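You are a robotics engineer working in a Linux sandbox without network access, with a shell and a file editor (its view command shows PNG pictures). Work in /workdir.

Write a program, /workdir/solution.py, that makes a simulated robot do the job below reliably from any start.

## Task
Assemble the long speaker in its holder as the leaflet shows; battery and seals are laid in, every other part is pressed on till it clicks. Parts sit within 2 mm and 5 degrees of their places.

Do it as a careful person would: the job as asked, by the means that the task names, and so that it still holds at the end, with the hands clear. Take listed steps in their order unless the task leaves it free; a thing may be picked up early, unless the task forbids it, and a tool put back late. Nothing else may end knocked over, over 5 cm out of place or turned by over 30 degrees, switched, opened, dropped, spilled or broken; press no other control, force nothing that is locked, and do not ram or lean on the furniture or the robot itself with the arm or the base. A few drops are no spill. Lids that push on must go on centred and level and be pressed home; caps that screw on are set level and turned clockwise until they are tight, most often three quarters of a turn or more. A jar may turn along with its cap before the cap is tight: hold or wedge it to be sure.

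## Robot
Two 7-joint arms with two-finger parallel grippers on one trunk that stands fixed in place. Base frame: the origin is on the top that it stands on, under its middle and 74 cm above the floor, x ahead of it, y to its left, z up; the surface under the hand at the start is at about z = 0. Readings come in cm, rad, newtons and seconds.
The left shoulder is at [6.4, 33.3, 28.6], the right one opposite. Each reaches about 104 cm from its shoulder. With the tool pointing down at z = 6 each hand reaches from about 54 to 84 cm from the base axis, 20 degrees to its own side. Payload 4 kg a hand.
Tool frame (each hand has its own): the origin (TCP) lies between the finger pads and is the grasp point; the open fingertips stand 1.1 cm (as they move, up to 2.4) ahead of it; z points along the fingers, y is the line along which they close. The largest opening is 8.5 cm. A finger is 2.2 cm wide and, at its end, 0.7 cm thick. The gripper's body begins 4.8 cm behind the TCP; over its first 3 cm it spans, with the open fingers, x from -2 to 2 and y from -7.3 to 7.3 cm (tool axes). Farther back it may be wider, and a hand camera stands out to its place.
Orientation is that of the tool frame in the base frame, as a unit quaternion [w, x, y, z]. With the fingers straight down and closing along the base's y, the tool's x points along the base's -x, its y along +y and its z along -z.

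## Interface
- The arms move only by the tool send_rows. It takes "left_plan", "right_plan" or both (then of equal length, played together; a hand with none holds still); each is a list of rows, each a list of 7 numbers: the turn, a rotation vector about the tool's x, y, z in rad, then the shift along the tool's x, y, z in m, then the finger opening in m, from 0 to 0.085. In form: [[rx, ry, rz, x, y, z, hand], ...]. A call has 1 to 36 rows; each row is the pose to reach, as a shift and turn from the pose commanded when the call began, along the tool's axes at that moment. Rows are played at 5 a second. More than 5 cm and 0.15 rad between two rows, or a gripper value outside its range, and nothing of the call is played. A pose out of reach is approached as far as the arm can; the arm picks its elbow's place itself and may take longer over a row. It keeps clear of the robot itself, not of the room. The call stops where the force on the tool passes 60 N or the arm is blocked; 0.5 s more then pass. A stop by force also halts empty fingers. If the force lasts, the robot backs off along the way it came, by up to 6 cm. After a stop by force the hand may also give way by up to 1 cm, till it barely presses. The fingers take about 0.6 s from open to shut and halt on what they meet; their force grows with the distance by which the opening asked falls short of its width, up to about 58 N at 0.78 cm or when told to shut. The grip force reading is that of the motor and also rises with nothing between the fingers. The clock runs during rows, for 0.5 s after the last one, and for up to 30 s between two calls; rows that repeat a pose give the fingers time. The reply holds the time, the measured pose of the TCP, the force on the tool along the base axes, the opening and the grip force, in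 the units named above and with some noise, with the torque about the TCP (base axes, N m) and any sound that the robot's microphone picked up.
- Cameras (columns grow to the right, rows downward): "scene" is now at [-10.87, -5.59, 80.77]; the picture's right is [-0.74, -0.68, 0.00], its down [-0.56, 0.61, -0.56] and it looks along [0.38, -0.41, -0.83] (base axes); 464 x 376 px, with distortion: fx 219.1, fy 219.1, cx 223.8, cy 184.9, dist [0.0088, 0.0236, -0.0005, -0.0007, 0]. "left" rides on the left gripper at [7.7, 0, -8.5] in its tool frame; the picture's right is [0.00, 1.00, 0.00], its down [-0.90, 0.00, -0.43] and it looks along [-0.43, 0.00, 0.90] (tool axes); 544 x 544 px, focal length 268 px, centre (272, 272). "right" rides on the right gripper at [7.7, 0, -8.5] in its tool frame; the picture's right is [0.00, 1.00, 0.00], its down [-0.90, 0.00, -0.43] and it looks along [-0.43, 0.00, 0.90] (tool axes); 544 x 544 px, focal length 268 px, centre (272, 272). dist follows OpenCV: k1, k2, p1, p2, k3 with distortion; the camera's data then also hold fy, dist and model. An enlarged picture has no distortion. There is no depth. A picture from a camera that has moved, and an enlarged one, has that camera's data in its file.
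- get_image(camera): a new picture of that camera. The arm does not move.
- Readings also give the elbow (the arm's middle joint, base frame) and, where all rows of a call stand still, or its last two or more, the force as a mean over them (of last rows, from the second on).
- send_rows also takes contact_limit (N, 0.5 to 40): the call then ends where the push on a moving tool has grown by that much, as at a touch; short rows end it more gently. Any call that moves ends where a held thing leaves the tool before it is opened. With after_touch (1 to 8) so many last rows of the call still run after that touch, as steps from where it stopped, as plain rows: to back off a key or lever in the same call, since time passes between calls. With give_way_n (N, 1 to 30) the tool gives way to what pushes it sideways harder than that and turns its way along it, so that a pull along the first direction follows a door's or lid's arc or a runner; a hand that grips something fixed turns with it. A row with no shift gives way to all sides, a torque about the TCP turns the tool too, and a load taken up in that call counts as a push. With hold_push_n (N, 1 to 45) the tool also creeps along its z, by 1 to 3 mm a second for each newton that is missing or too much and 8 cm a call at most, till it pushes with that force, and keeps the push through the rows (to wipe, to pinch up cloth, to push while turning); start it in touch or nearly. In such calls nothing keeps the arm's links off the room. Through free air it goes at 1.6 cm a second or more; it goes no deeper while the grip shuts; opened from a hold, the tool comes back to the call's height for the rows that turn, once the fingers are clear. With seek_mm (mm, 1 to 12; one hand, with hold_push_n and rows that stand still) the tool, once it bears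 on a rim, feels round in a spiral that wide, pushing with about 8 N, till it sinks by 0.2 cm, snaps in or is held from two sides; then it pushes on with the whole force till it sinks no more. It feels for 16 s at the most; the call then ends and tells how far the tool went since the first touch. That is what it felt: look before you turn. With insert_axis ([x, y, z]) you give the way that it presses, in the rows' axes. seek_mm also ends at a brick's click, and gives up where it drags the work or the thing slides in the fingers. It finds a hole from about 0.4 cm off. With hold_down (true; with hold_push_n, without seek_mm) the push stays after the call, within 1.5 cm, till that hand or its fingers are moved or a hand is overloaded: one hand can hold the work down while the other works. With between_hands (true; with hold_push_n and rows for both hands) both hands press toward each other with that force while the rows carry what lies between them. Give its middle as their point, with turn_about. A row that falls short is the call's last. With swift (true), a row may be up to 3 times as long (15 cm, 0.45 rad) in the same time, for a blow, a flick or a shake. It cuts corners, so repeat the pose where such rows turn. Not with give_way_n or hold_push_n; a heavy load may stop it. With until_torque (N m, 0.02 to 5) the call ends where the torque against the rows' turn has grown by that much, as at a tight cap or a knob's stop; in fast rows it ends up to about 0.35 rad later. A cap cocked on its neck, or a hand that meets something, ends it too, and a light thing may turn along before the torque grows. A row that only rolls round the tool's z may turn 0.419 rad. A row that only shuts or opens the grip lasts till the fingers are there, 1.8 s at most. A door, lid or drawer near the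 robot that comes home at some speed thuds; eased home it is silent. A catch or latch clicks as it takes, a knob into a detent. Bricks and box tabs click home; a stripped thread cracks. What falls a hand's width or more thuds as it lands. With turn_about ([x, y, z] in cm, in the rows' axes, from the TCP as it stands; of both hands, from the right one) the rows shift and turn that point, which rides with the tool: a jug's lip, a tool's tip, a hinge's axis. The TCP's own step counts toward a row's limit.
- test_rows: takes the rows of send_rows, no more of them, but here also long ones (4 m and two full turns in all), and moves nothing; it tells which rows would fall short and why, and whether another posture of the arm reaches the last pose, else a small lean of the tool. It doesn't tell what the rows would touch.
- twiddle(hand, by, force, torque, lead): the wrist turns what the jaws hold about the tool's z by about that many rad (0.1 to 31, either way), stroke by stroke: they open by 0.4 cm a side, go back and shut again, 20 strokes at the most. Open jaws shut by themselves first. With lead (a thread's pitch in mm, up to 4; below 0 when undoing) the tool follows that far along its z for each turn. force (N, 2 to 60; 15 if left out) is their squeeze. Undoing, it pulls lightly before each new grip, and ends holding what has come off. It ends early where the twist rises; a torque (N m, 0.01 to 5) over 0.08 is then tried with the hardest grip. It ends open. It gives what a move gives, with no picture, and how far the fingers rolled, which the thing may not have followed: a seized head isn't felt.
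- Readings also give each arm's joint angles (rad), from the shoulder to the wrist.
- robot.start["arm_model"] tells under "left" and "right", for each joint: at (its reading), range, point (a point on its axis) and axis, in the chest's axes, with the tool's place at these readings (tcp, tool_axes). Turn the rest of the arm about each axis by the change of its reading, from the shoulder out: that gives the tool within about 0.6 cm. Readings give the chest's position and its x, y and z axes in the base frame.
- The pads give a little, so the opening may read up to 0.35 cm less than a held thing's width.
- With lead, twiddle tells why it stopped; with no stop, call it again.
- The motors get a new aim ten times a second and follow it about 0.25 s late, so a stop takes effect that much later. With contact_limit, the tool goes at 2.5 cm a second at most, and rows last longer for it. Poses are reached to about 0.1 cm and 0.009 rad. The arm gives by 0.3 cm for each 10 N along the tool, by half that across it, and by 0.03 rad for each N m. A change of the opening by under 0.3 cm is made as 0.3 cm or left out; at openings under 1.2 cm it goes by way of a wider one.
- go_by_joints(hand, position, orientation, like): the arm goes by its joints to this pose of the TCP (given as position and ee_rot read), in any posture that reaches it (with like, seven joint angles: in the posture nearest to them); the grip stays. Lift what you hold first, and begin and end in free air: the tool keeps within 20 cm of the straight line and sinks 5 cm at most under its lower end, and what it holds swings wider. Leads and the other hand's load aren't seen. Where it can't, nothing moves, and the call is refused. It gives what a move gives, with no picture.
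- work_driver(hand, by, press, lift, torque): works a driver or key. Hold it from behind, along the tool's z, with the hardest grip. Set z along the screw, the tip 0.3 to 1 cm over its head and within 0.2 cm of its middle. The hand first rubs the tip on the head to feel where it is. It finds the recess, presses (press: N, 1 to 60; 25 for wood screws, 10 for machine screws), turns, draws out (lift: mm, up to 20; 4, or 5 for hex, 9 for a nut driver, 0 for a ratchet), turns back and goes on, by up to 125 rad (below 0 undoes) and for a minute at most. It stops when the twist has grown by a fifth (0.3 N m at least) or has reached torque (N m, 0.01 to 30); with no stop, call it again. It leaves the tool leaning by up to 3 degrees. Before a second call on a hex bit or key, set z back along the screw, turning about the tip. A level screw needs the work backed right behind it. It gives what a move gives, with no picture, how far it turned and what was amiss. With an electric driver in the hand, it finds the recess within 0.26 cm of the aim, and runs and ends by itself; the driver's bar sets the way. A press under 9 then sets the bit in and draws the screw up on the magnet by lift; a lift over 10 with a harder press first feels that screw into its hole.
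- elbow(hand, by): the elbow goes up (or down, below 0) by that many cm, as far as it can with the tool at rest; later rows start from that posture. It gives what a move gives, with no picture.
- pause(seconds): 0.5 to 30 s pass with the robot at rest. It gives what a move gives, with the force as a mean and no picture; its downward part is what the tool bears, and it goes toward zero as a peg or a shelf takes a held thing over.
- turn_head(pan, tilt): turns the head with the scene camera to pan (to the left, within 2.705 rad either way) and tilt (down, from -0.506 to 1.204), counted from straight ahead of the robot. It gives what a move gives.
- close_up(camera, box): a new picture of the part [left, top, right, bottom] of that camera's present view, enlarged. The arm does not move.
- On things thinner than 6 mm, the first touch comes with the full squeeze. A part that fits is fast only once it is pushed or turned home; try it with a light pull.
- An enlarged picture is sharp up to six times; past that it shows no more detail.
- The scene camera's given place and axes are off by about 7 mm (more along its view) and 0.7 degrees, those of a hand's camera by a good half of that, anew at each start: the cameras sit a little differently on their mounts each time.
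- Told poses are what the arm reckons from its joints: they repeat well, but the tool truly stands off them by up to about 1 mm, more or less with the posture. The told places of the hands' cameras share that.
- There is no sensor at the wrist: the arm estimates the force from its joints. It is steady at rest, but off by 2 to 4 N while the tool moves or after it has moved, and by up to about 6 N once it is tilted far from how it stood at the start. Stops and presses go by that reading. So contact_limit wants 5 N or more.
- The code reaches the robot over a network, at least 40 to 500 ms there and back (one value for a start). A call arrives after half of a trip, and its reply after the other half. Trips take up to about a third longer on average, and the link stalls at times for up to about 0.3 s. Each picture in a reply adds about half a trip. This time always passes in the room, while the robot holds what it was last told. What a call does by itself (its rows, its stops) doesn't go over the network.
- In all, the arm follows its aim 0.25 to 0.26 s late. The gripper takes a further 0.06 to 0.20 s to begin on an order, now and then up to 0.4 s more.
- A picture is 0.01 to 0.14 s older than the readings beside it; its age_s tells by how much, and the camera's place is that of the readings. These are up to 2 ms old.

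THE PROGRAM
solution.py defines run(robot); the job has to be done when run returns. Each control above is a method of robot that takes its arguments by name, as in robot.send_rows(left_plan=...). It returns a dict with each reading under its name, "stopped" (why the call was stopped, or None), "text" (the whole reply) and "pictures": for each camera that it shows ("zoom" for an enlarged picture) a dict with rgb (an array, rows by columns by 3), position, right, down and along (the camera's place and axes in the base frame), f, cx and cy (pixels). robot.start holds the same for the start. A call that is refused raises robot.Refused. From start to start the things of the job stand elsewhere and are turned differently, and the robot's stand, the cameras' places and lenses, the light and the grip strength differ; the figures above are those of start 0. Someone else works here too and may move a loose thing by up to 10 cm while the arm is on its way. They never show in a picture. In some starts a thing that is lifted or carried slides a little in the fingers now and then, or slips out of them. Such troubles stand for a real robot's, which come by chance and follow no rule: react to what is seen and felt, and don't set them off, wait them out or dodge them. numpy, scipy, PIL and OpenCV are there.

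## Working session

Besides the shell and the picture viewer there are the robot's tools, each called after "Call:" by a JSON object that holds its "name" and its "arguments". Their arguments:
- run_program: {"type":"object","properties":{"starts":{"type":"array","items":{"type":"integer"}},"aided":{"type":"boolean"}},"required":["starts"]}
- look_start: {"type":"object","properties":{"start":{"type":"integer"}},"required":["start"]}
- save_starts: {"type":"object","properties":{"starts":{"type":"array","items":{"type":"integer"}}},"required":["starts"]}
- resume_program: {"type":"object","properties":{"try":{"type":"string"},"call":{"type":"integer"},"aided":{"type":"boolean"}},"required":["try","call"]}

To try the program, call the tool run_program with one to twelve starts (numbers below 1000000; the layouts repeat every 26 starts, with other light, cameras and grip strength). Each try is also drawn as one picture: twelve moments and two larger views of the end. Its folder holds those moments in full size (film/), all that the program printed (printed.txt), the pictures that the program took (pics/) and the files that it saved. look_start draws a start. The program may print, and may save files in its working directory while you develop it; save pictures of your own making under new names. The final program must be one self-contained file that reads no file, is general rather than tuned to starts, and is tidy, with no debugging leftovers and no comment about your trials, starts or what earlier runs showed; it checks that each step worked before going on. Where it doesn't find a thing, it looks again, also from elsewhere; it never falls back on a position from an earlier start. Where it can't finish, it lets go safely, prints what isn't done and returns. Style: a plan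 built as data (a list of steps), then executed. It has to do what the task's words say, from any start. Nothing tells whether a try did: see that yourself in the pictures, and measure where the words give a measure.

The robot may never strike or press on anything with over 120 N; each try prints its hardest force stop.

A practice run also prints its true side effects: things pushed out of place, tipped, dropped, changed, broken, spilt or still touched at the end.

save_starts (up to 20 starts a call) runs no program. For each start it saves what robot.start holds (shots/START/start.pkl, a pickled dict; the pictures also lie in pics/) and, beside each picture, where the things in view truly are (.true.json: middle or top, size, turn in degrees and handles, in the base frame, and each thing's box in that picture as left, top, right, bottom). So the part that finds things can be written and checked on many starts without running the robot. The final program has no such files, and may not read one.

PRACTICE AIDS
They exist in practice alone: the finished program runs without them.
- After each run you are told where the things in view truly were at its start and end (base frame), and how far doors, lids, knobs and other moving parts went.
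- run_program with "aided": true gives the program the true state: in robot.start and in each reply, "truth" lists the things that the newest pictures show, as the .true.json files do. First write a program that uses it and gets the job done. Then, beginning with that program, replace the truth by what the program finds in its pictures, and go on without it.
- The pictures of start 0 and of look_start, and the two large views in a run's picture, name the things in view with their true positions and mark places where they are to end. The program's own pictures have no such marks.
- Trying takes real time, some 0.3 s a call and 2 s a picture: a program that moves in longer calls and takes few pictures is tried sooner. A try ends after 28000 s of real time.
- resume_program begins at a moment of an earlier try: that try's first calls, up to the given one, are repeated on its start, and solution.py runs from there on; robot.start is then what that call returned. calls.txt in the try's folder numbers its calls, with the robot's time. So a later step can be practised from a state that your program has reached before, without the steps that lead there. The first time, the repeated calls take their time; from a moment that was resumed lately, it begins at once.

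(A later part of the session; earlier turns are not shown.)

View /tmp/m.png

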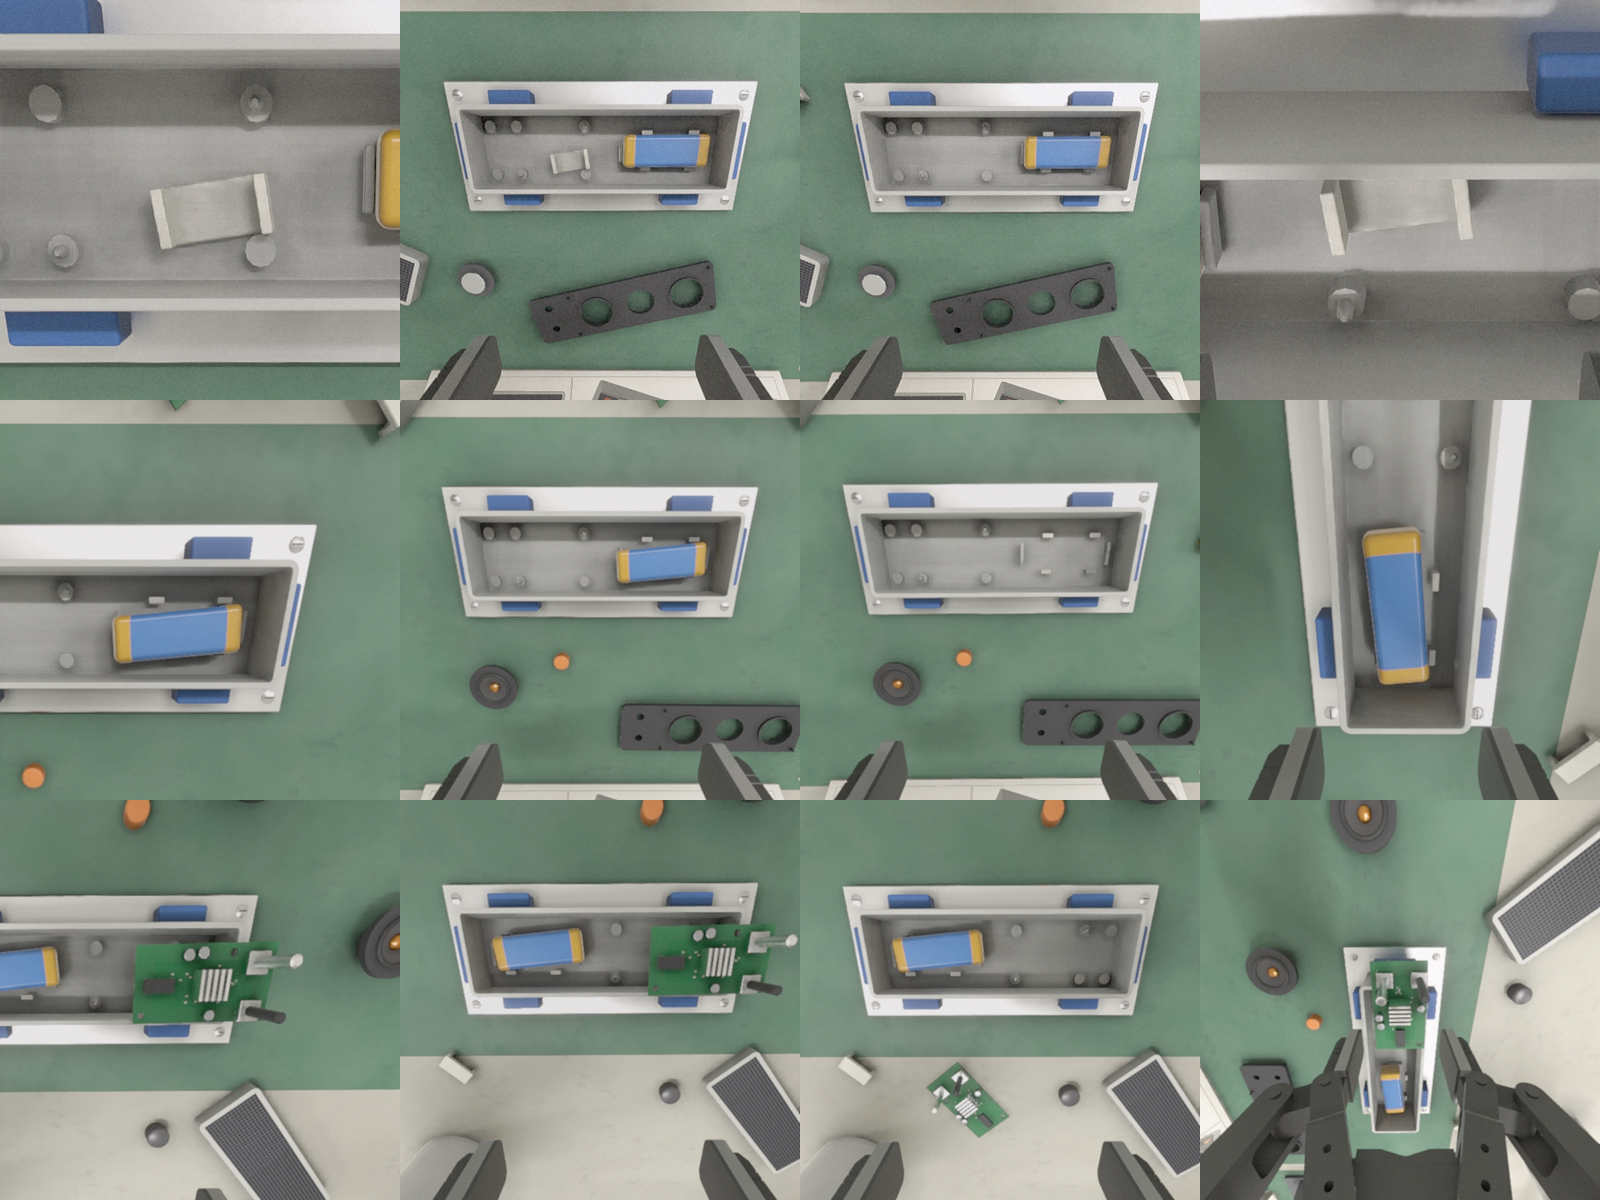

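```bash
cd /workdir; ls; wc -l src/*.py
```

```text
__pycache__
dev
pics
runs
shots
solution.py
src
src_old
src_v1
src_v2
start0
   263 src/a_geom.py
   222 src/b_models.py
   191 src/c_vision.py
   220 src/d_arms.py
   290 src/e_room.py
   119 src/f_survey.py
   128 src/f_tumbled.py
   149 src/g_scene.py
   610 src/h_job.py
  2192 total
```

```bash
cd /workdir; cat src/a_geom.py src/b_models.py
```

```text
"""Assembles the long speaker in its holder, step by step as the leaflet shows.

Lengths are in cm and angles in rad unless a name says otherwise. A pose is a 4 x 4 matrix.
"""
from copy import copy
from dataclasses import dataclass, field, replace
from functools import cache, cached_property
from itertools import chain, islice, product, takewhile

import cv2
import numpy as np
from scipy import fft
from scipy.spatial.transform import Rotation


# ---------------------------------------------------------------- poses

def turn(axis, angle):
    cos, sin = np.cos(angle), np.sin(angle)
    if axis == "y":
        return np.array([[cos, 0, sin], [0, 1, 0], [-sin, 0, cos]])
    return np.array([[cos, -sin, 0], [sin, cos, 0], [0, 0, 1]])


def pose(position=(0, 0, 0), axes=None):
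    result = np.eye(4)
    result[:3, 3] = position
    if axes is not None:
        result[:3, :3] = axes
    return result


def flat_pose(x, y, z, yaw):
    return pose((x, y, z), turn("z", yaw))


def nudge(step):
    """The pose for a step (x, y, z, rotation vector)."""
    return pose(step[:3], Rotation.from_rotvec(step[3:]).as_matrix())


def step_of(frame):
    return np.r_[frame[:3, 3], Rotation.from_matrix(frame[:3, :3]).as_rotvec()]


def inverse(frame):
    return pose(-frame[:3, :3].T @ frame[:3, 3], frame[:3, :3].T)


def carry(frame, points):
    return np.asarray(points, float) @ frame[:3, :3].T + frame[:3, 3]


def shifted(frame, by):
    return pose(frame[:3, 3] + by, frame[:3, :3])


def at_height(frame, height):
    return pose((*frame[:2, 3], height), frame[:3, :3])


def on_table(frame):
    return flat_pose(*frame[:2, 3], 0, yaw_of(frame))


def yaw_of(frame):
    return np.arctan2(frame[1, 0], frame[0, 0])


def tilt_of(frame):
    return np.arccos(np.clip(frame[2, 2], -1, 1))


def angle_between(first, second):
    return np.linalg.norm(step_of(inverse(first) @ second)[3:])


def turned_about(frame, point, rotation):
    """The frame after a turn, given as a rotation vector, about a point of its own."""
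    centre = carry(frame, point)
    return nudge(np.r_[centre, rotation]) @ shifted(frame, -centre)


def facing(direction):
    """Axes whose z points in the direction, and whose y is level."""
    return turn("z", np.arctan2(direction[1], direction[0])) @ turn("y", np.arctan2(np.hypot(*direction[:2]), direction[2]))


def gap(first, second):
    """The distance between two poses, seen from above."""
    return np.linalg.norm(first[:2, 3] - second[:2, 3])


def unit(vectors):
    return vectors / np.maximum(np.linalg.norm(vectors, axis=-1, keepdims=True), 1e-9)


# ---------------------------------------------------------------- shapes

UP = np.array([0.0, 0.0, 1.0])


@dataclass(frozen=True)
class Block:
    """An upright prism over a rectangle with round corners; holes are blocks taken out of it."""
    x: float
    y: float
    length: float
    width: float
    foot: float
    top: float
    corner: float = 0.0
    bevel: float = 0.0
    holes: tuple = ()
    edges: str = "top foot side"
    colour: str = ""

    def moved(self, x, y, z):
        return replace(self, x=self.x + x, y=self.y + y, foot=self.foot + z, top=self.top + z,
                       holes=tuple(hole.moved(x, y, z) for hole in self.holes))

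    @property
    def low(self):
        return np.array([self.x - self.length / 2, self.y - self.width / 2, self.foot])

    @property
    def high(self):
        return np.array([self.x + self.length / 2, self.y + self.width / 2, self.top])

    def outside(self, points):
        """How far points lie outside the outline, seen from above."""
        a = np.abs(points[..., 0] - self.x) - self.length / 2 + self.corner
        b = np.abs(points[..., 1] - self.y) - self.width / 2 + self.corner
        side = np.hypot(np.maximum(a, 0), np.maximum(b, 0)) + np.minimum(np.maximum(a, b), 0) - self.corner
        for hole in self.holes:
            side = np.maximum(side, -hole.outside(points))
        return side

    def distance(self, points):
        side = self.outside(points)
        level = np.maximum(self.foot - points[..., 2], points[..., 2] - self.top)
        return np.hypot(np.maximum(side, 0), np.maximum(level, 0)) + np.minimum(np.maximum(side, level), 0)

    def hides(self, eye, points, grow=-0.02):
        """Which of the points the block hides from the eye."""
        rays = eye - points + 1e-9
        a, b = (self.low - grow - points) / rays, (self.high + grow - points) / rays
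        enter = np.maximum(np.minimum(a, b).max(1), 0.004)
        leave = np.minimum(np.maximum(a, b).min(1), 1.0)
        hidden = enter < leave
        along = enter[hidden, None] + (leave - enter)[hidden, None] * np.linspace(0.01, 0.99, 7)
        inner = points[hidden, None] + along[..., None] * rays[hidden, None]
        hidden[hidden] = (self.outside(inner) < grow).any(1)
        return hidden

    def outline(self, spacing):
        """Points round the outline, with their outward normals."""
        half = np.array([self.length, self.width]) / 2 - self.corner
        corners = half * np.array([[1, 1], [-1, 1], [-1, -1], [1, -1]])
        points, angles = [], []
        for k in range(4):
            start, end = corners[k - 1], corners[k]
            for t in spread(np.linalg.norm(end - start), spacing):
                points.append(start + (end - start) * t)
                angles.append(k * np.pi / 2)
            for t in spread(self.corner * np.pi / 2, spacing):
                points.append(end)
                angles.append((k + t) * np.pi / 2)
        normals = np.c_[np.cos(angles), np.sin(angles), np.zeros(len(angles))]
        return np.c_[np.reshape(points, (-1, 2)) + (self.x, self.y), normals[:, 2]] + self.corner * normals, normals

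    def skin(self, spacing):
        """Points all over the block's surface."""
        heights = np.linspace(self.foot, self.top, int((self.top - self.foot) / spacing) + 2)
        faces = grid(self.low, self.high, (spacing, spacing, 99))
        return np.vstack([faces[self.outside(faces) <= 0], *(self.outline(spacing)[0] + height * UP for height in heights)])

    def edge_samples(self, spacing, sign=1):
        """Rows of (core point, one face's normal, the other's, radius) along the block's edges."""
        points, normals = self.outline(spacing)
        normals = normals * sign
        rows = []
        for name, level, face in (("top", self.top, UP), ("foot", self.foot, -UP)):
            if name in self.edges:
                core = points + level * UP - self.bevel * (normals + face)
                rows.append(np.c_[core, normals, np.tile(np.r_[face, self.bevel], (len(core), 1))])
        if "side" in self.edges and sign > 0:
            radius, height = max(self.corner, self.bevel), self.top - self.foot - 2 * self.bevel
            for a, b in ((1, 1), (-1, 1), (-1, -1), (1, -1)):
                x, y = self.x + a * (self.length / 2 - radius), self.y + b * (self.width / 2 - radius)
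                for t in spread(height, spacing):
                    rows.append([[x, y, self.foot + self.bevel + t * height, a, 0, 0, 0, b, 0, radius]])
        rows += [hole.edge_samples(spacing, -1) for hole in self.holes]
        return np.vstack(rows) if rows else np.zeros((0, 10))


def spread(length, spacing):
    count = int(length / spacing + 0.4321)
    return (np.arange(count) + 0.5) / max(count, 1)


def grid(low, high, spacing):
    """Points that fill a box up to its sides, no farther apart than the spacing."""
    counts = np.ceil((high - low) / spacing).astype(int) + 1
    return np.stack(np.meshgrid(*map(np.linspace, low, high, counts)), axis=-1).reshape(-1, 3)


def rod(x, y, diameter, foot, top, **rest):
    return Block(x, y, diameter, diameter, foot, top, diameter / 2, **rest)


class Shape:
    """A body made of blocks, with its edges sampled at a spacing."""

    def __init__(self, spacing, *blocks):
        self.spacing, self.blocks = spacing, blocks
        self.samples = np.vstack([block.edge_samples(spacing) for block in blocks])
        self.low, self.high = np.min([block.low for block in blocks], 0), np.max([block.high for block in blocks], 0)
        self.middle = (self.low + self.high) / 2
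        self.corners = grid(self.low, self.high, 999)
        self.radius = np.linalg.norm(self.high - self.low) / 2
        self.box = Block(*self.middle[:2], *(self.high - self.low)[:2], self.low[2], self.high[2])

    def distance(self, points):
        return np.min([block.distance(points) for block in self.blocks], axis=0)

    def hides(self, eye, points, grow=-0.02):
        hidden = self.box.hides(eye, points, max(grow, 0.01))
        if hidden.any():
            hidden[hidden] = np.any([block.hides(eye, points[hidden], grow) for block in self.blocks], axis=0)
        return hidden

    @cached_property
    def hull(self):
        return Shape(50.0, self.box)

    @cached_property
    def sketch(self):
        """The shape with every edge that a picture might show, clear or not."""
        return Shape(self.spacing, *(replace(block, edges="top foot side") for block in self.blocks))

    @cached_property
    def skin(self):
        return np.vstack([block.skin(max(self.radius / 30, 0.14)) for block in self.blocks])

    @cached_property
    def paint(self):
        """For each colour, points on the faces that have it."""
        return {colour: np.vstack([block.skin(self.radius / 12) for block in self.blocks if block.colour == colour])
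                for colour in {block.colour for block in self.blocks} - {""}}

    def edges_seen(self, eye):
        """Points and directions of the edges that an eye (in the shape's frame) sees."""
        core, first, second = self.samples[:, :3], self.samples[:, 3:6], self.samples[:, 6:9]
        radius = self.samples[:, 9]
        sight, along, middle = unit(eye - core), np.cross(first, second), unit(first + second)
        faces = ((first * sight).sum(1) > 0).astype(int) + ((second * sight).sum(1) > 0)
        grazing = unit(np.cross(along, sight))
        grazing *= np.sign((grazing * middle).sum(1, keepdims=True))
        points = core + radius[:, None] * np.where(faces[:, None] == 1, grazing, middle)
        keep = (faces == 1) | (faces == 2) & (radius < 0.13)
        keep[keep] = ~self.hides(eye, points[keep] + 0.02 * sight[keep], -0.02 - self.blocks[0].bevel / 3)
        return points[keep], along[keep]


# ---------------------------------------------------------------- the speaker and its parts

BOTH = (1, -1)
ALONG, ACROSS = 0.0, np.pi / 2


@dataclass(frozen=True)
class Grip:
    """Where the fingers take a part: at (x, y), closing in a direction, on faces between two heights.

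    They let go by opening by the slack and sliding along x. A grip that cannot seat the part only moves it. It holds
    as long as the hand's lean is between two angles.
    """
    x: float
    direction: float
    width: float
    low: float
    high: float
    slack: float = 0.5
    squeeze: float = 0.4
    slide: float = 0.0
    drop: float = 0.0
    seats: bool = True
    y: float = 0.0
    cost: float = 0.0
    leans: tuple = (0.0, 1.0)


def tips(x, opening, height, *directions):
    """Ways to set the fingertips on top of a part."""
    return tuple(Grip(x, direction, opening, height, height + 0.05, slack=0) for direction in directions)


@dataclass(frozen=True, eq=False)
class Kind:
    """A kind of part; it is the same in so many turns about its upright axis, and if reversible upside down too.

    A domed one has the same outline either way up, but a rounded top and a flat underside.
    """
    name: str
    shape: Shape
    turns: int
    grips: tuple
    presses: tuple
    reversible: bool = False
    domed: bool = False


ROUND = 24

FITTINGS = Shape(
    0.08,
    *(Block(x, 0, 0.25, 1.6, 1.2, 1.9, edges="top") for x in (-8.375, -1.625)),
    *(Block(x, 1.3 * side, 0.8, 0.3, 1.2, 1.9, edges="top") for x in (-7.2, -3.6) for side in BOTH),
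    *(rod(x, 1.7 * side, 0.8, 1.2, 1.8, edges="top") for x in (1.2, 6.4, 8.4) for side in BOTH))

CAVITY = Block(0, 0, 18.4, 5, 1.2, 4.8, 0.2, edges="top")
THICK_WALLS = Shape(50.0, Block(0, 0, 24, 11, 0, 4.8, holes=(CAVITY,)))

SHELL = Shape(
    0.12,
    Block(0, 0, 19, 5.6, 0.8, 4.8, 0.5, edges="top", holes=(CAVITY,)),
    Block(0, 0, 19, 5.6, 0.8, 1.2, 0.5, edges=""),
    *FITTINGS.blocks)

HOLDER = Shape(
    0.2,
    Block(0, 0, 23.6, 9.6, 0, 0.8, edges="top"),
    *(Block(6.5 * end, 3.41 * side, 2.95, 1.15, 0.8, 2.6, bevel=0.15, colour="blue") for end in BOTH for side in BOTH),
    *(Block(10.11 * end, 0, 1.15, 2.95, 0.8, 2.6, bevel=0.15, colour="blue") for end in BOTH),
    *(rod(11 * end, 4 * side, size, 0.8, 0.85, edges="") for size in (0.25, 0.75) for end in BOTH for side in BOTH))

SHELL_IN_HOLDER = Shape(0.15, *SHELL.blocks, *HOLDER.blocks)

BATTERY = Kind("battery", Shape(
    0.08,
    Block(0, 0, 6.4, 2.2, 0, 1.6, 0.3, 0.3, colour="blue"),
    *(Block(2.4 * end, 0, 0.002, 2.22, 0.3, 1.3, edges="side") for end in BOTH),
    *(Block(2.4 * end, 0, 0.002, 1.7, 1.5, 1.62, edges="top") for end in BOTH)),
    2, (Grip(2.75, ACROSS, 2.2, 0.8, 1.6, slack=0.1, slide=2.3),
        Grip(0, ACROSS, 2.2, 0.3, 1.4, seats=False), Grip(0, ALONG, 6.4, 0.3, 1.4, seats=False),
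        Grip(0, ALONG, 6.4, 0.8, 1.6, seats=False)),
    tips(0, 0, 1.6, ALONG, ACROSS), reversible=True)

CLIP = Kind("clip", Shape(
    0.05,
    Block(0, 0, 1.4, 2.9, 1.0, 1.3, bevel=0.06, edges="top side", colour="white"),
    Block(0, 0, 1.4, 2.3, 1.0, 1.3, edges="foot"),
    *(Block(0, 1.3 * side, 1.4, 0.3, 0, 1.0, edges="foot side") for side in BOTH)),
    2, (Grip(0, ALONG, 1.4, 0.62, 1.3, drop=0.3), Grip(0, ACROSS, 2.9, 0.5, 1.3, seats=False, cost=1)),
    tips(0, 0, 1.3, ALONG, ACROSS))

BOARD = Kind("board", Shape(
    0.08,
    Block(0, 0, 8.2, 4.4, 0, 0.16, colour="green",
          holes=(rod(-3.6, -1.7, 0.47, 0, 0.16, edges="top"), rod(1.6, 1.7, 0.47, 0, 0.16, edges="top"))),
    Block(-2.7, 0, 1.8, 0.8, 0.16, 0.56),
    *(Block(0.2 + 0.3525 * fin, 0, 0.19, 1.6, 0.16, 1.56, edges="top") for fin in range(-2, 3)),
    *(Block(2.8, y, 1.2, 1.2, 0.16, 0.86, edges="top") for y in (1.1, -1.5)),
    rod(2.8, 1.1, 0.6, 0.86, 4.35, bevel=0.12, edges="top side"),
    rod(2.8, -1.5, 0.6, 0.86, 4.15, bevel=0.12, edges="top side"),
    *(rod(x, y, 0.56, 0.16, 0.86, edges="top") for x, y in ((-1.2, 1.6), (-0.4, 1.7), (0.4, -1.7)))),
    1, (Grip(0.2, ACROSS, 1.6, 0.96, 1.56, slack=0.4), Grip(0.2, ALONG, 1.6, 0.96, 1.56, slack=0.4)),
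    tips(0.2, 0, 1.56, ALONG, ACROSS))

MODULE = Kind("module", Shape(
    0.05,
    Block(0, 0, 2.4, 1.4, 0.4, 0.6, edges="top side", colour="red"),
    Block(0, 0, 2.4, 0.9, 0.4, 0.5, edges="foot"),
    *(Block(0, 0.575 * side, 2.4, 0.25, 0, 0.4, edges="foot side") for side in BOTH),
    Block(0, 0, 1.6, 1.15, 0.6, 1.0, edges="top side")),
    2, (Grip(0, ACROSS, 1.4, 0.03, 0.6), Grip(0, ALONG, 2.4, 0.03, 0.6, seats=False)),
    tips(0, 0, 1.0, ALONG, ACROSS))

BAFFLE = Kind("baffle", Shape(
    0.1,
    Block(0, 0, 19, 5.6, 0.6, 1.0, 0.5, colour="black",
          holes=(*(rod(x, 0, 3.3, 0.6, 1.0, edges="foot") for x in (-6.6, 2.8)), rod(-1.9, 0, 2.85, 0.6, 1.0),
                 *(rod(7.6, y, 0.78, 0.6, 1.0) for y in (1.1, -1.5)))),
    *(rod(x, 0, 3.6, 1.0, 1.35, edges="top", holes=(rod(x, 0, 3.3, 1.0, 1.35, edges="top"),)) for x in (-6.6, 2.8)),
    *(rod(x, 2.3 * side, 0.32, 1.0, 1.7, edges="") for x in (-9, 5.2) for side in BOTH),
    *(Block(0, 2.325 * side, 17, 0.25, 0, 0.6, edges="") for side in BOTH)),
    1, (Grip(0.3, ACROSS, 5.6, 0.45, 1.0, slack=0.8),
        *(Grip(5 * end, ACROSS, 5.6, 0.3, 1.0, seats=False, cost=3) for end in BOTH)),
    tips(0.3, 3.8, 1.0, ACROSS))

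SEAL = Kind("seal", Shape(
    0.06,
    rod(0, 0, 4.4, 0, 0.4, colour="orange", holes=(rod(0, 0, 3.7, 0, 0.4),))),
    ROUND, (Grip(1.88, ALONG, 0.65, -0.06, 0.4, slack=0.7, squeeze=0.65, drop=0.42, leans=(0, 0.1)),
            Grip(2.03, ALONG, 0.65, -0.06, 0.1, slack=0.7, squeeze=0.65, drop=0.42, leans=(0.3, 0.7), cost=2)),
    tips(0, 3.4, 0.4, ALONG), reversible=True)

DRIVER = Kind("driver", Shape(
    0.06,
    rod(0, 0, 4.4, 1.87, 2.37, colour="black"),
    rod(0, 0, 3.22, 2.37, 2.4, edges="top", holes=(rod(0, 0, 2.5, 2.36, 2.38, edges="top"),)),
    rod(0, 0, 1.0, 2.37, 2.45, edges="", colour="copper"),
    rod(0, 0, 3.2, 1.6, 1.87, edges="foot"),
    rod(0, 0, 2.7, 1.3, 1.6, edges=""),
    rod(0, 0, 2.2, 0, 1.3, edges="foot side")),
    ROUND, (Grip(0, ALONG, 4.4, 1.75, 2.37),), tips(0, 3.3, 2.37, ALONG))

DISC = Kind("bass disc", Shape(
    0.06,
    rod(0, 0, 3.6, 0.5, 0.9, colour="black"),
    rod(0, 0, 2.2, 0.9, 1.6, bevel=0.08, edges="top side"),
    rod(0, 0, 2.75, 0, 0.5)),
    ROUND, (Grip(0, ALONG, 2.2, 1.0, 1.55),), tips(0, 0, 1.6, ALONG))

BUTTON = Kind("button", Shape(0.04, rod(0, 0, 1.4, 0, 1.1, bevel=0.08, colour="orange")),
              ROUND, (Grip(0, ALONG, 1.4, 0.25, 1.05),), tips(0, 0, 1.1, ALONG), domed=True)

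KNOB = Kind("knob", Shape(0.05, rod(0, 0, 1.97, 0, 1.5, bevel=0.1, colour="black")),
            ROUND, (Grip(0, ALONG, 2.0, 0.4, 1.45),), tips(0, 0, 1.5, ALONG), domed=True)

GRILLE = Kind("grille", Shape(
    0.1,
    Block(0, 0, 15.2, 5.6, 0, 1.6, 0.5, colour="white", holes=(Block(0, 0, 14.36, 4.76, 1.5, 1.6, edges="top"),)),
    Block(0, 0, 14.36, 4.76, 1.3, 1.5, edges="", colour="black")),
    2, (Grip(0, ACROSS, 5.6, 0.4, 1.6, slack=0.8),
        *(Grip(x, ACROSS, 5.6, 0.3, 1.6, seats=False, cost=3) for x in (3, 5.8))),
    tips(0, 4.4, 1.6, ACROSS))

KINDS = GRILLE, BAFFLE, BOARD, BATTERY, SEAL, DRIVER, DISC, MODULE, BUTTON, KNOB, CLIP


# ---------------------------------------------------------------- the gripper

WIDE_OPEN = 8.5
DOWN = np.diag([-1.0, 1.0, -1.0])
MOUNT = pose((7.7, 0, -8.44), Rotation.from_euler("zy", (np.pi / 2, -0.4459)).as_matrix())


def tip_ahead(opening):
    """How far the fingertips stand ahead of the tool's origin."""
    return np.sqrt(33.05 - (opening / 2 - 0.57) ** 2) - 3.3


@cache
def gripper_shape(opening):
    """What the gripper hides from its own camera."""
    half, tip = opening / 2, tip_ahead(opening)
    fingers = [Block(0, side * (half + inner + thick / 2), wide, thick, tip - foot, tip - top, edges="")
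               for side in BOTH
               for wide, inner, thick, top, foot in ((2.2, 0, 0.7, 0, 3.8), (1.5, 0.7, 0.7, 0.6, 3.8),
                                                     (2.8, 0.1, 3.4, 3.7, 6.5), (4.0, -0.3, 4.5, 5.5, 9.0))]
    return Shape(1.0, *fingers, Block(0, 0, 2.4, 8, -12, -4.8, edges=""), rod(0, 0, 7.6, -12, -7.2, edges=""))


@cache
def gripper_balls(opening):
    """Balls (x, y, z, radius) in the tool's frame that cover the hand and keep it clear of things."""
    half, tip = opening / 2, tip_ahead(opening)
    pads = [(x, y, back, 0) for x in np.linspace(-1.1, 1.1, 5) for y in (0.12, 0.72) for back in (0, 0.5, 1.2, 2.0, 3.0)]
    carriers = [(x, 1.33, back, 0) for x in (-0.75, 0, 0.75) for back in (1.0, 1.7, 2.4, 3.1, 3.7)]
    knuckles = [(x, y, back, radius) for x in (-0.5, 0.5)
                for y, back, radius in ((1.2, 4.7, 0.9), (2.3, 5.3, 1.1), (2.0, 7.0, 1.8), (1.5, 9.0, 2.0))]
    fingers = [(x, side * (half + y), tip - back, radius) for x, y, back, radius in pads + carriers + knuckles
               for side in BOTH]
    body = [(0, 0, -7.3, 2.6), (0, 4.6, -9.5, 2.6), (0, -4.6, -9.5, 2.6), (8.2, 0, -9.8, 3.6), (5, 0, -12.5, 3.0),
            *((0, 0, -z, 4.8) for z in (12, 16, 20, 24, 28, 31))]
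    return np.array(fingers + body)


class FingerEdges:
    """Edges of the wide open gripper that its own camera sees."""
    LINES = (((1.1, 4.88, -2.5), (1.1, 4.88, 0.4)), ((1.1, 4.39, -2.5), (1.1, 4.39, 0.4)),
             ((-1.1, 4.25, -2.4), (-1.1, 4.25, 0.4)), ((1.1, 4.45, -2.62), (1.1, 4.8, -2.62)),
             ((0.95, 4.4, 0.94), (0.95, 4.8, 0.94)), ((1.13, 0.85, -4.87), (1.13, 1.4, -4.87)),
             ((1.13, 0.1, -5.045), (1.13, 0.7, -4.895)))

    def __init__(self):
        ends = np.array([np.multiply(line, (1, side, 1)) for line in self.LINES for side in BOTH])
        share = np.linspace(0, 1, 16)[:, None, None]
        self.points = (ends[:, 0] * (1 - share) + ends[:, 1] * share).reshape(-1, 3)
        self.directions = np.tile(unit(ends[:, 1] - ends[:, 0]), (len(share), 1))

    def edges_seen(self, eye):
        return self.points, self.directions
```

```bash
cd /workdir; cat src/c_vision.py
```

```text
# ---------------------------------------------------------------- fitting shapes to pictures

def camera_pose(picture):
    left, _, right = np.linalg.svd(np.c_[picture["right"], picture["down"], picture["along"]])
    return pose(picture["position"], left @ right)


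class View:
    """A picture with its camera's pose, and the known (shape, frame) pairs that may hide things in it."""

    def __init__(self, picture, camera, known=()):
        self.rgb, self.camera, self.known, self.mask = picture["rgb"], camera, list(known), None
        self.eye, self.size = camera[:3, 3], np.array(self.rgb.shape[1::-1])
        self.focal, self.centre = picture["f"], np.array([picture["cx"], picture["cy"]]) - 0.5
        self.tone = np.log(cv2.GaussianBlur(self.rgb.astype(np.float32), (0, 0), 0.8) + 20)

    def among(self, things):
        """The same view with more things known."""
        view = copy(self)
        view.known, view.mask = self.known + list(things), None
        return view

    def depth(self, points):
        return np.maximum((points - self.eye) @ self.camera[:3, 2], 1e-3)

    def project(self, points):
        return self.centre + self.focal * ((points - self.eye) @ self.camera[:3, :2]) / self.depth(points)[..., None]

    def shows(self, points):
        pixels = self.project(points)
        seen = ((pixels > 4) & (pixels < self.size - 5)).all(1)
        for shape, frame in self.known:
            back = inverse(frame)
            seen[seen] = ~shape.hides(carry(back, self.eye), carry(back, points[seen]), 0.06)
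        return seen

    def edges(self, shape, frame):
        """The shape's visible edge points, their pixels and the edges' normals in the picture."""
        points, directions = shape.edges_seen(carry(inverse(frame), self.eye))
        points, directions = carry(frame, points), directions @ frame[:3, :3].T
        seen = self.shows(points)
        points, pixels = points[seen], self.project(points[seen])
        tangents = unit(self.project(points + 1e-3 * directions[seen]) - pixels)
        return points, pixels, tangents[:, ::-1] * (-1, 1)

    def unexplained(self, pixels):
        """Which of the pixels are away from the edges of the known things."""
        if self.mask is None:
            self.mask = np.ones(self.tone.shape[:2], np.float32)
            for shape, frame in self.known:
                points = carry(frame, shape.sketch.edges_seen(carry(inverse(frame), self.eye))[0])
                points = points[self.shows(points + 0.2 * unit(self.eye - points))]
                for pixel, depth in zip(np.rint(self.project(points)).astype(int).tolist(), self.depth(points)):
                    cv2.circle(self.mask, pixel, round(0.16 * self.focal / depth), 0, -1)
        return sample(self.mask, pixels) > 0.5

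    def support(self, shape, frame):
        """The normals of the shape's unexplained edge points, how well each is borne out, and their share of all."""
        points, pixels, normals = self.edges(shape, frame)
        fresh = self.unexplained(pixels[None])[0] if len(points) else []
        if sum(fresh) < 6:
            return np.zeros((0, 2)), np.zeros(0), 0.0
        weights = self.nearest_edges(pixels[fresh], normals[fresh], max(0.02 * self.focal / np.median(self.depth(points)), 1))[1]
        return normals[fresh], 3 * weights / (1 + 2 * weights), sum(fresh) / len(shape.edges_seen(carry(inverse(frame), self.eye))[0])

    def evidence(self, shape, frame):
        """How much of the shape the unexplained edges bear out, from 0 to 1, in the direction where that is least."""
        normals, weights, share = self.support(shape, frame)
        expected = normals.T @ normals + 0.03 * max(len(normals), 1) * np.eye(2)
        return np.linalg.eigvals(np.linalg.solve(expected, (normals.T * weights) @ normals)).real.min() * min(share / 0.6, 1)

    def spot_behind(self, pixel):
        """Where the line of sight through a pixel meets the table or a known thing."""
        ray = self.camera[:3, :3] @ np.r_[(pixel - self.centre) / self.focal, 1]
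        points = np.linspace(self.eye, self.eye + ray * self.eye[2] / max(-ray[2], 0.2), 200)[10:]
        inside = np.any([shape.distance(carry(inverse(frame), points)) < 0.2 for shape, frame in self.known], axis=0)
        return points[inside.argmax() if inside.any() else -1]

    def points_at(self, height):
        """For each pixel, the point at that height on its line of sight."""
        pixels = np.stack(np.meshgrid(*map(np.arange, self.size)), axis=-1)
        rays = (pixels - self.centre) / self.focal @ self.camera[:3, :2].T + self.camera[:3, 2]
        return self.eye + rays * (height - self.eye[2]) / rays[..., 2:]

    def apart(self, shape, first, second):
        """How far apart the shape looks in two frames."""
        points = [carry(frame, shape.corners) for frame in (first, second)]
        pixels = np.linalg.norm(self.project(points[0]) - self.project(points[1]), axis=1)
        return (pixels * self.depth(points[0])).mean() / self.focal

    def nearest_edges(self, pixels, normals, reach):
        """For each pixel, the way along its normal to the likeliest edge, and that edge's weight."""
        span = int(3 * reach) + 3
        steps = np.arange(-span, span + 0.1, 0.5)
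        line = pixels[:, None] + steps[:, None] * normals[:, None]
        aside = normals[:, None, ::-1] * (-1, 1)
        profile = np.mean([sample(self.tone, line + k * aside) for k in range(-2, 3)], axis=0)
        slope, steps = np.linalg.norm(profile[:, 4:] - profile[:, :-4], axis=2) / 2, steps[3:-3]
        before, here, after = slope[:, :-2], slope[:, 1:-1], slope[:, 2:]
        weight = (here >= before) * (here > after) * (here > 0.012) * here / (here + 0.06)
        weight = weight * np.exp(-steps ** 2 / (2 * reach ** 2))
        best = np.arange(len(pixels)), weight.argmax(1)
        bend = np.minimum(before[best] - 2 * here[best] + after[best], -1e-9)
        return steps[best[1]] + 0.5 * np.clip(0.5 * (before[best] - after[best]) / bend, -1, 1), weight[best]

    def agreement(self, shape, frame, pivot, steps, grain):
        """How well the shape's edges lie along those in the picture after each of the pivot's steps."""
        points, _, normals = self.edges(shape, frame)
        if len(points) < 3:
            return np.zeros(len(steps))
        few = slice(None, None, len(points) // 160 + 1)
        local, blur = carry(inverse(pivot), points[few]), grain * self.focal / np.median(self.depth(points))
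        moved = carry(pivot, local @ Rotation.from_rotvec(steps[:, 3:]).as_matrix().transpose(0, 2, 1) + steps[:, None, :3])
        pixels = self.project(moved).clip(0, self.size - 1)
        low, high = np.maximum(pixels.min((0, 1)) - 8, 0).astype(int), (pixels.max((0, 1)) + 8).astype(int)
        field = cv2.GaussianBlur(edge_field(self.tone[low[1]:high[1], low[0]:high[0]]), (0, 0), max(blur, 0.5))
        return (sample(field, pixels - low) * doubled(normals[few])).sum(2).mean(1)


def sample(image, pixels):
    return cv2.remap(image, pixels.astype(np.float32), None, cv2.INTER_LINEAR, borderMode=cv2.BORDER_REPLICATE)


def doubled(directions):
    """Directions in a plane with their angles doubled, so that opposite ones are the same."""
    x, y = directions[..., 0], directions[..., 1]
    return np.stack([x * x - y * y, 2 * x * y], axis=-1)


def edge_field(tone):
    """For each pixel, the doubled normal of the edge through it, as long as the edge is clear (up to 1)."""
    slopes = np.stack([cv2.Sobel(tone, cv2.CV_32F, *order, scale=1 / 8) for order in ((1, 0), (0, 1))], axis=-1)
    strength = np.sqrt((slopes ** 2).sum((2, 3)))
    return doubled(slopes).sum(2) / (strength * (strength + 0.08) + 1e-9)[..., None]


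@dataclass
class Fit:
    frame: np.ndarray
    match: float


SCATTER = np.random.default_rng(0).normal(size=(5000, 6))


def find(views, shape, frame, leeway, pivot=None, grain=0.06):
    """The best fit from the frame itself and from the likeliest of many poses round it."""
    pivot = frame if pivot is None else pivot
    steps, starts = SCATTER * leeway, [np.zeros(6)]
    scores = sum(view.agreement(shape, frame, pivot, steps, grain) for view in views)
    for _ in range(3):
        starts.append(steps[scores.argmax()])
        scores[np.linalg.norm((steps - starts[-1]) * (1, 1, 1, 3, 3, 3), axis=1) < 3 * grain] = -1
    return max((fit(views, shape, frame, leeway, pivot, 2 * grain, start) for start in starts), key=lambda found: found.match)


def fit(views, shape, frame, leeway, pivot=None, reach=0.15, step=(0, 0, 0, 0, 0, 0)):
    """Moves the frame, beginning with the step, till the shape's edges lie on those in the views.

    The leeway tells how far it is likely to move along and about the pivot's axes.
    """
    pivot = frame if pivot is None else pivot
    held, stiffness = inverse(pivot) @ frame, np.diag(1 / np.maximum(leeway, 1e-5) ** 2)
    step, match = np.array(step, float), 0.0
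    for width in np.geomspace(reach, 0.02, 5).tolist() + [0.02]:
        now = pivot @ nudge(step)
        rows = np.vstack([edge_rows(view, shape, now @ held, now, width) for view in views])
        if len(rows) < 12:
            return Fit(frame, 0.0)
        slopes, gaps, scales, weights = rows[:, :6], rows[:, 6], rows[:, 7], rows[:, 8]
        change = np.zeros(6)
        for _ in range(4):
            trust = weights / (1 + ((gaps - slopes @ change) / scales) ** 2) * 40 / len(rows) / (scales / 2) ** 2
            change = np.linalg.solve((slopes.T * trust) @ slopes + stiffness, (slopes.T * trust) @ gaps - stiffness @ step)
        step, match = step + change, weights.mean()
    return Fit(pivot @ nudge(step) @ held, match)


def edge_rows(view, shape, frame, pivot, width):
    """For each edge point: its slopes by a step of the pivot, its gap, the gap's scale and a weight."""
    points, pixels, normals = view.edges(shape, frame)
    if len(points) < 3:
        return np.zeros((0, 9))
    pixel_size = view.depth(points) / view.focal
    reach = max(width / np.median(pixel_size), 1.0)
    gaps, weights = view.nearest_edges(pixels, normals, reach)
    outward = ((pixels - view.centre) * normals).sum(1) / view.focal
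    slopes = np.c_[normals, -outward] @ view.camera[:3, :3].T @ pivot[:3, :3]
    return np.c_[slopes, np.cross(carry(inverse(pivot), points), slopes), gaps * pixel_size, reach * pixel_size, weights]
```

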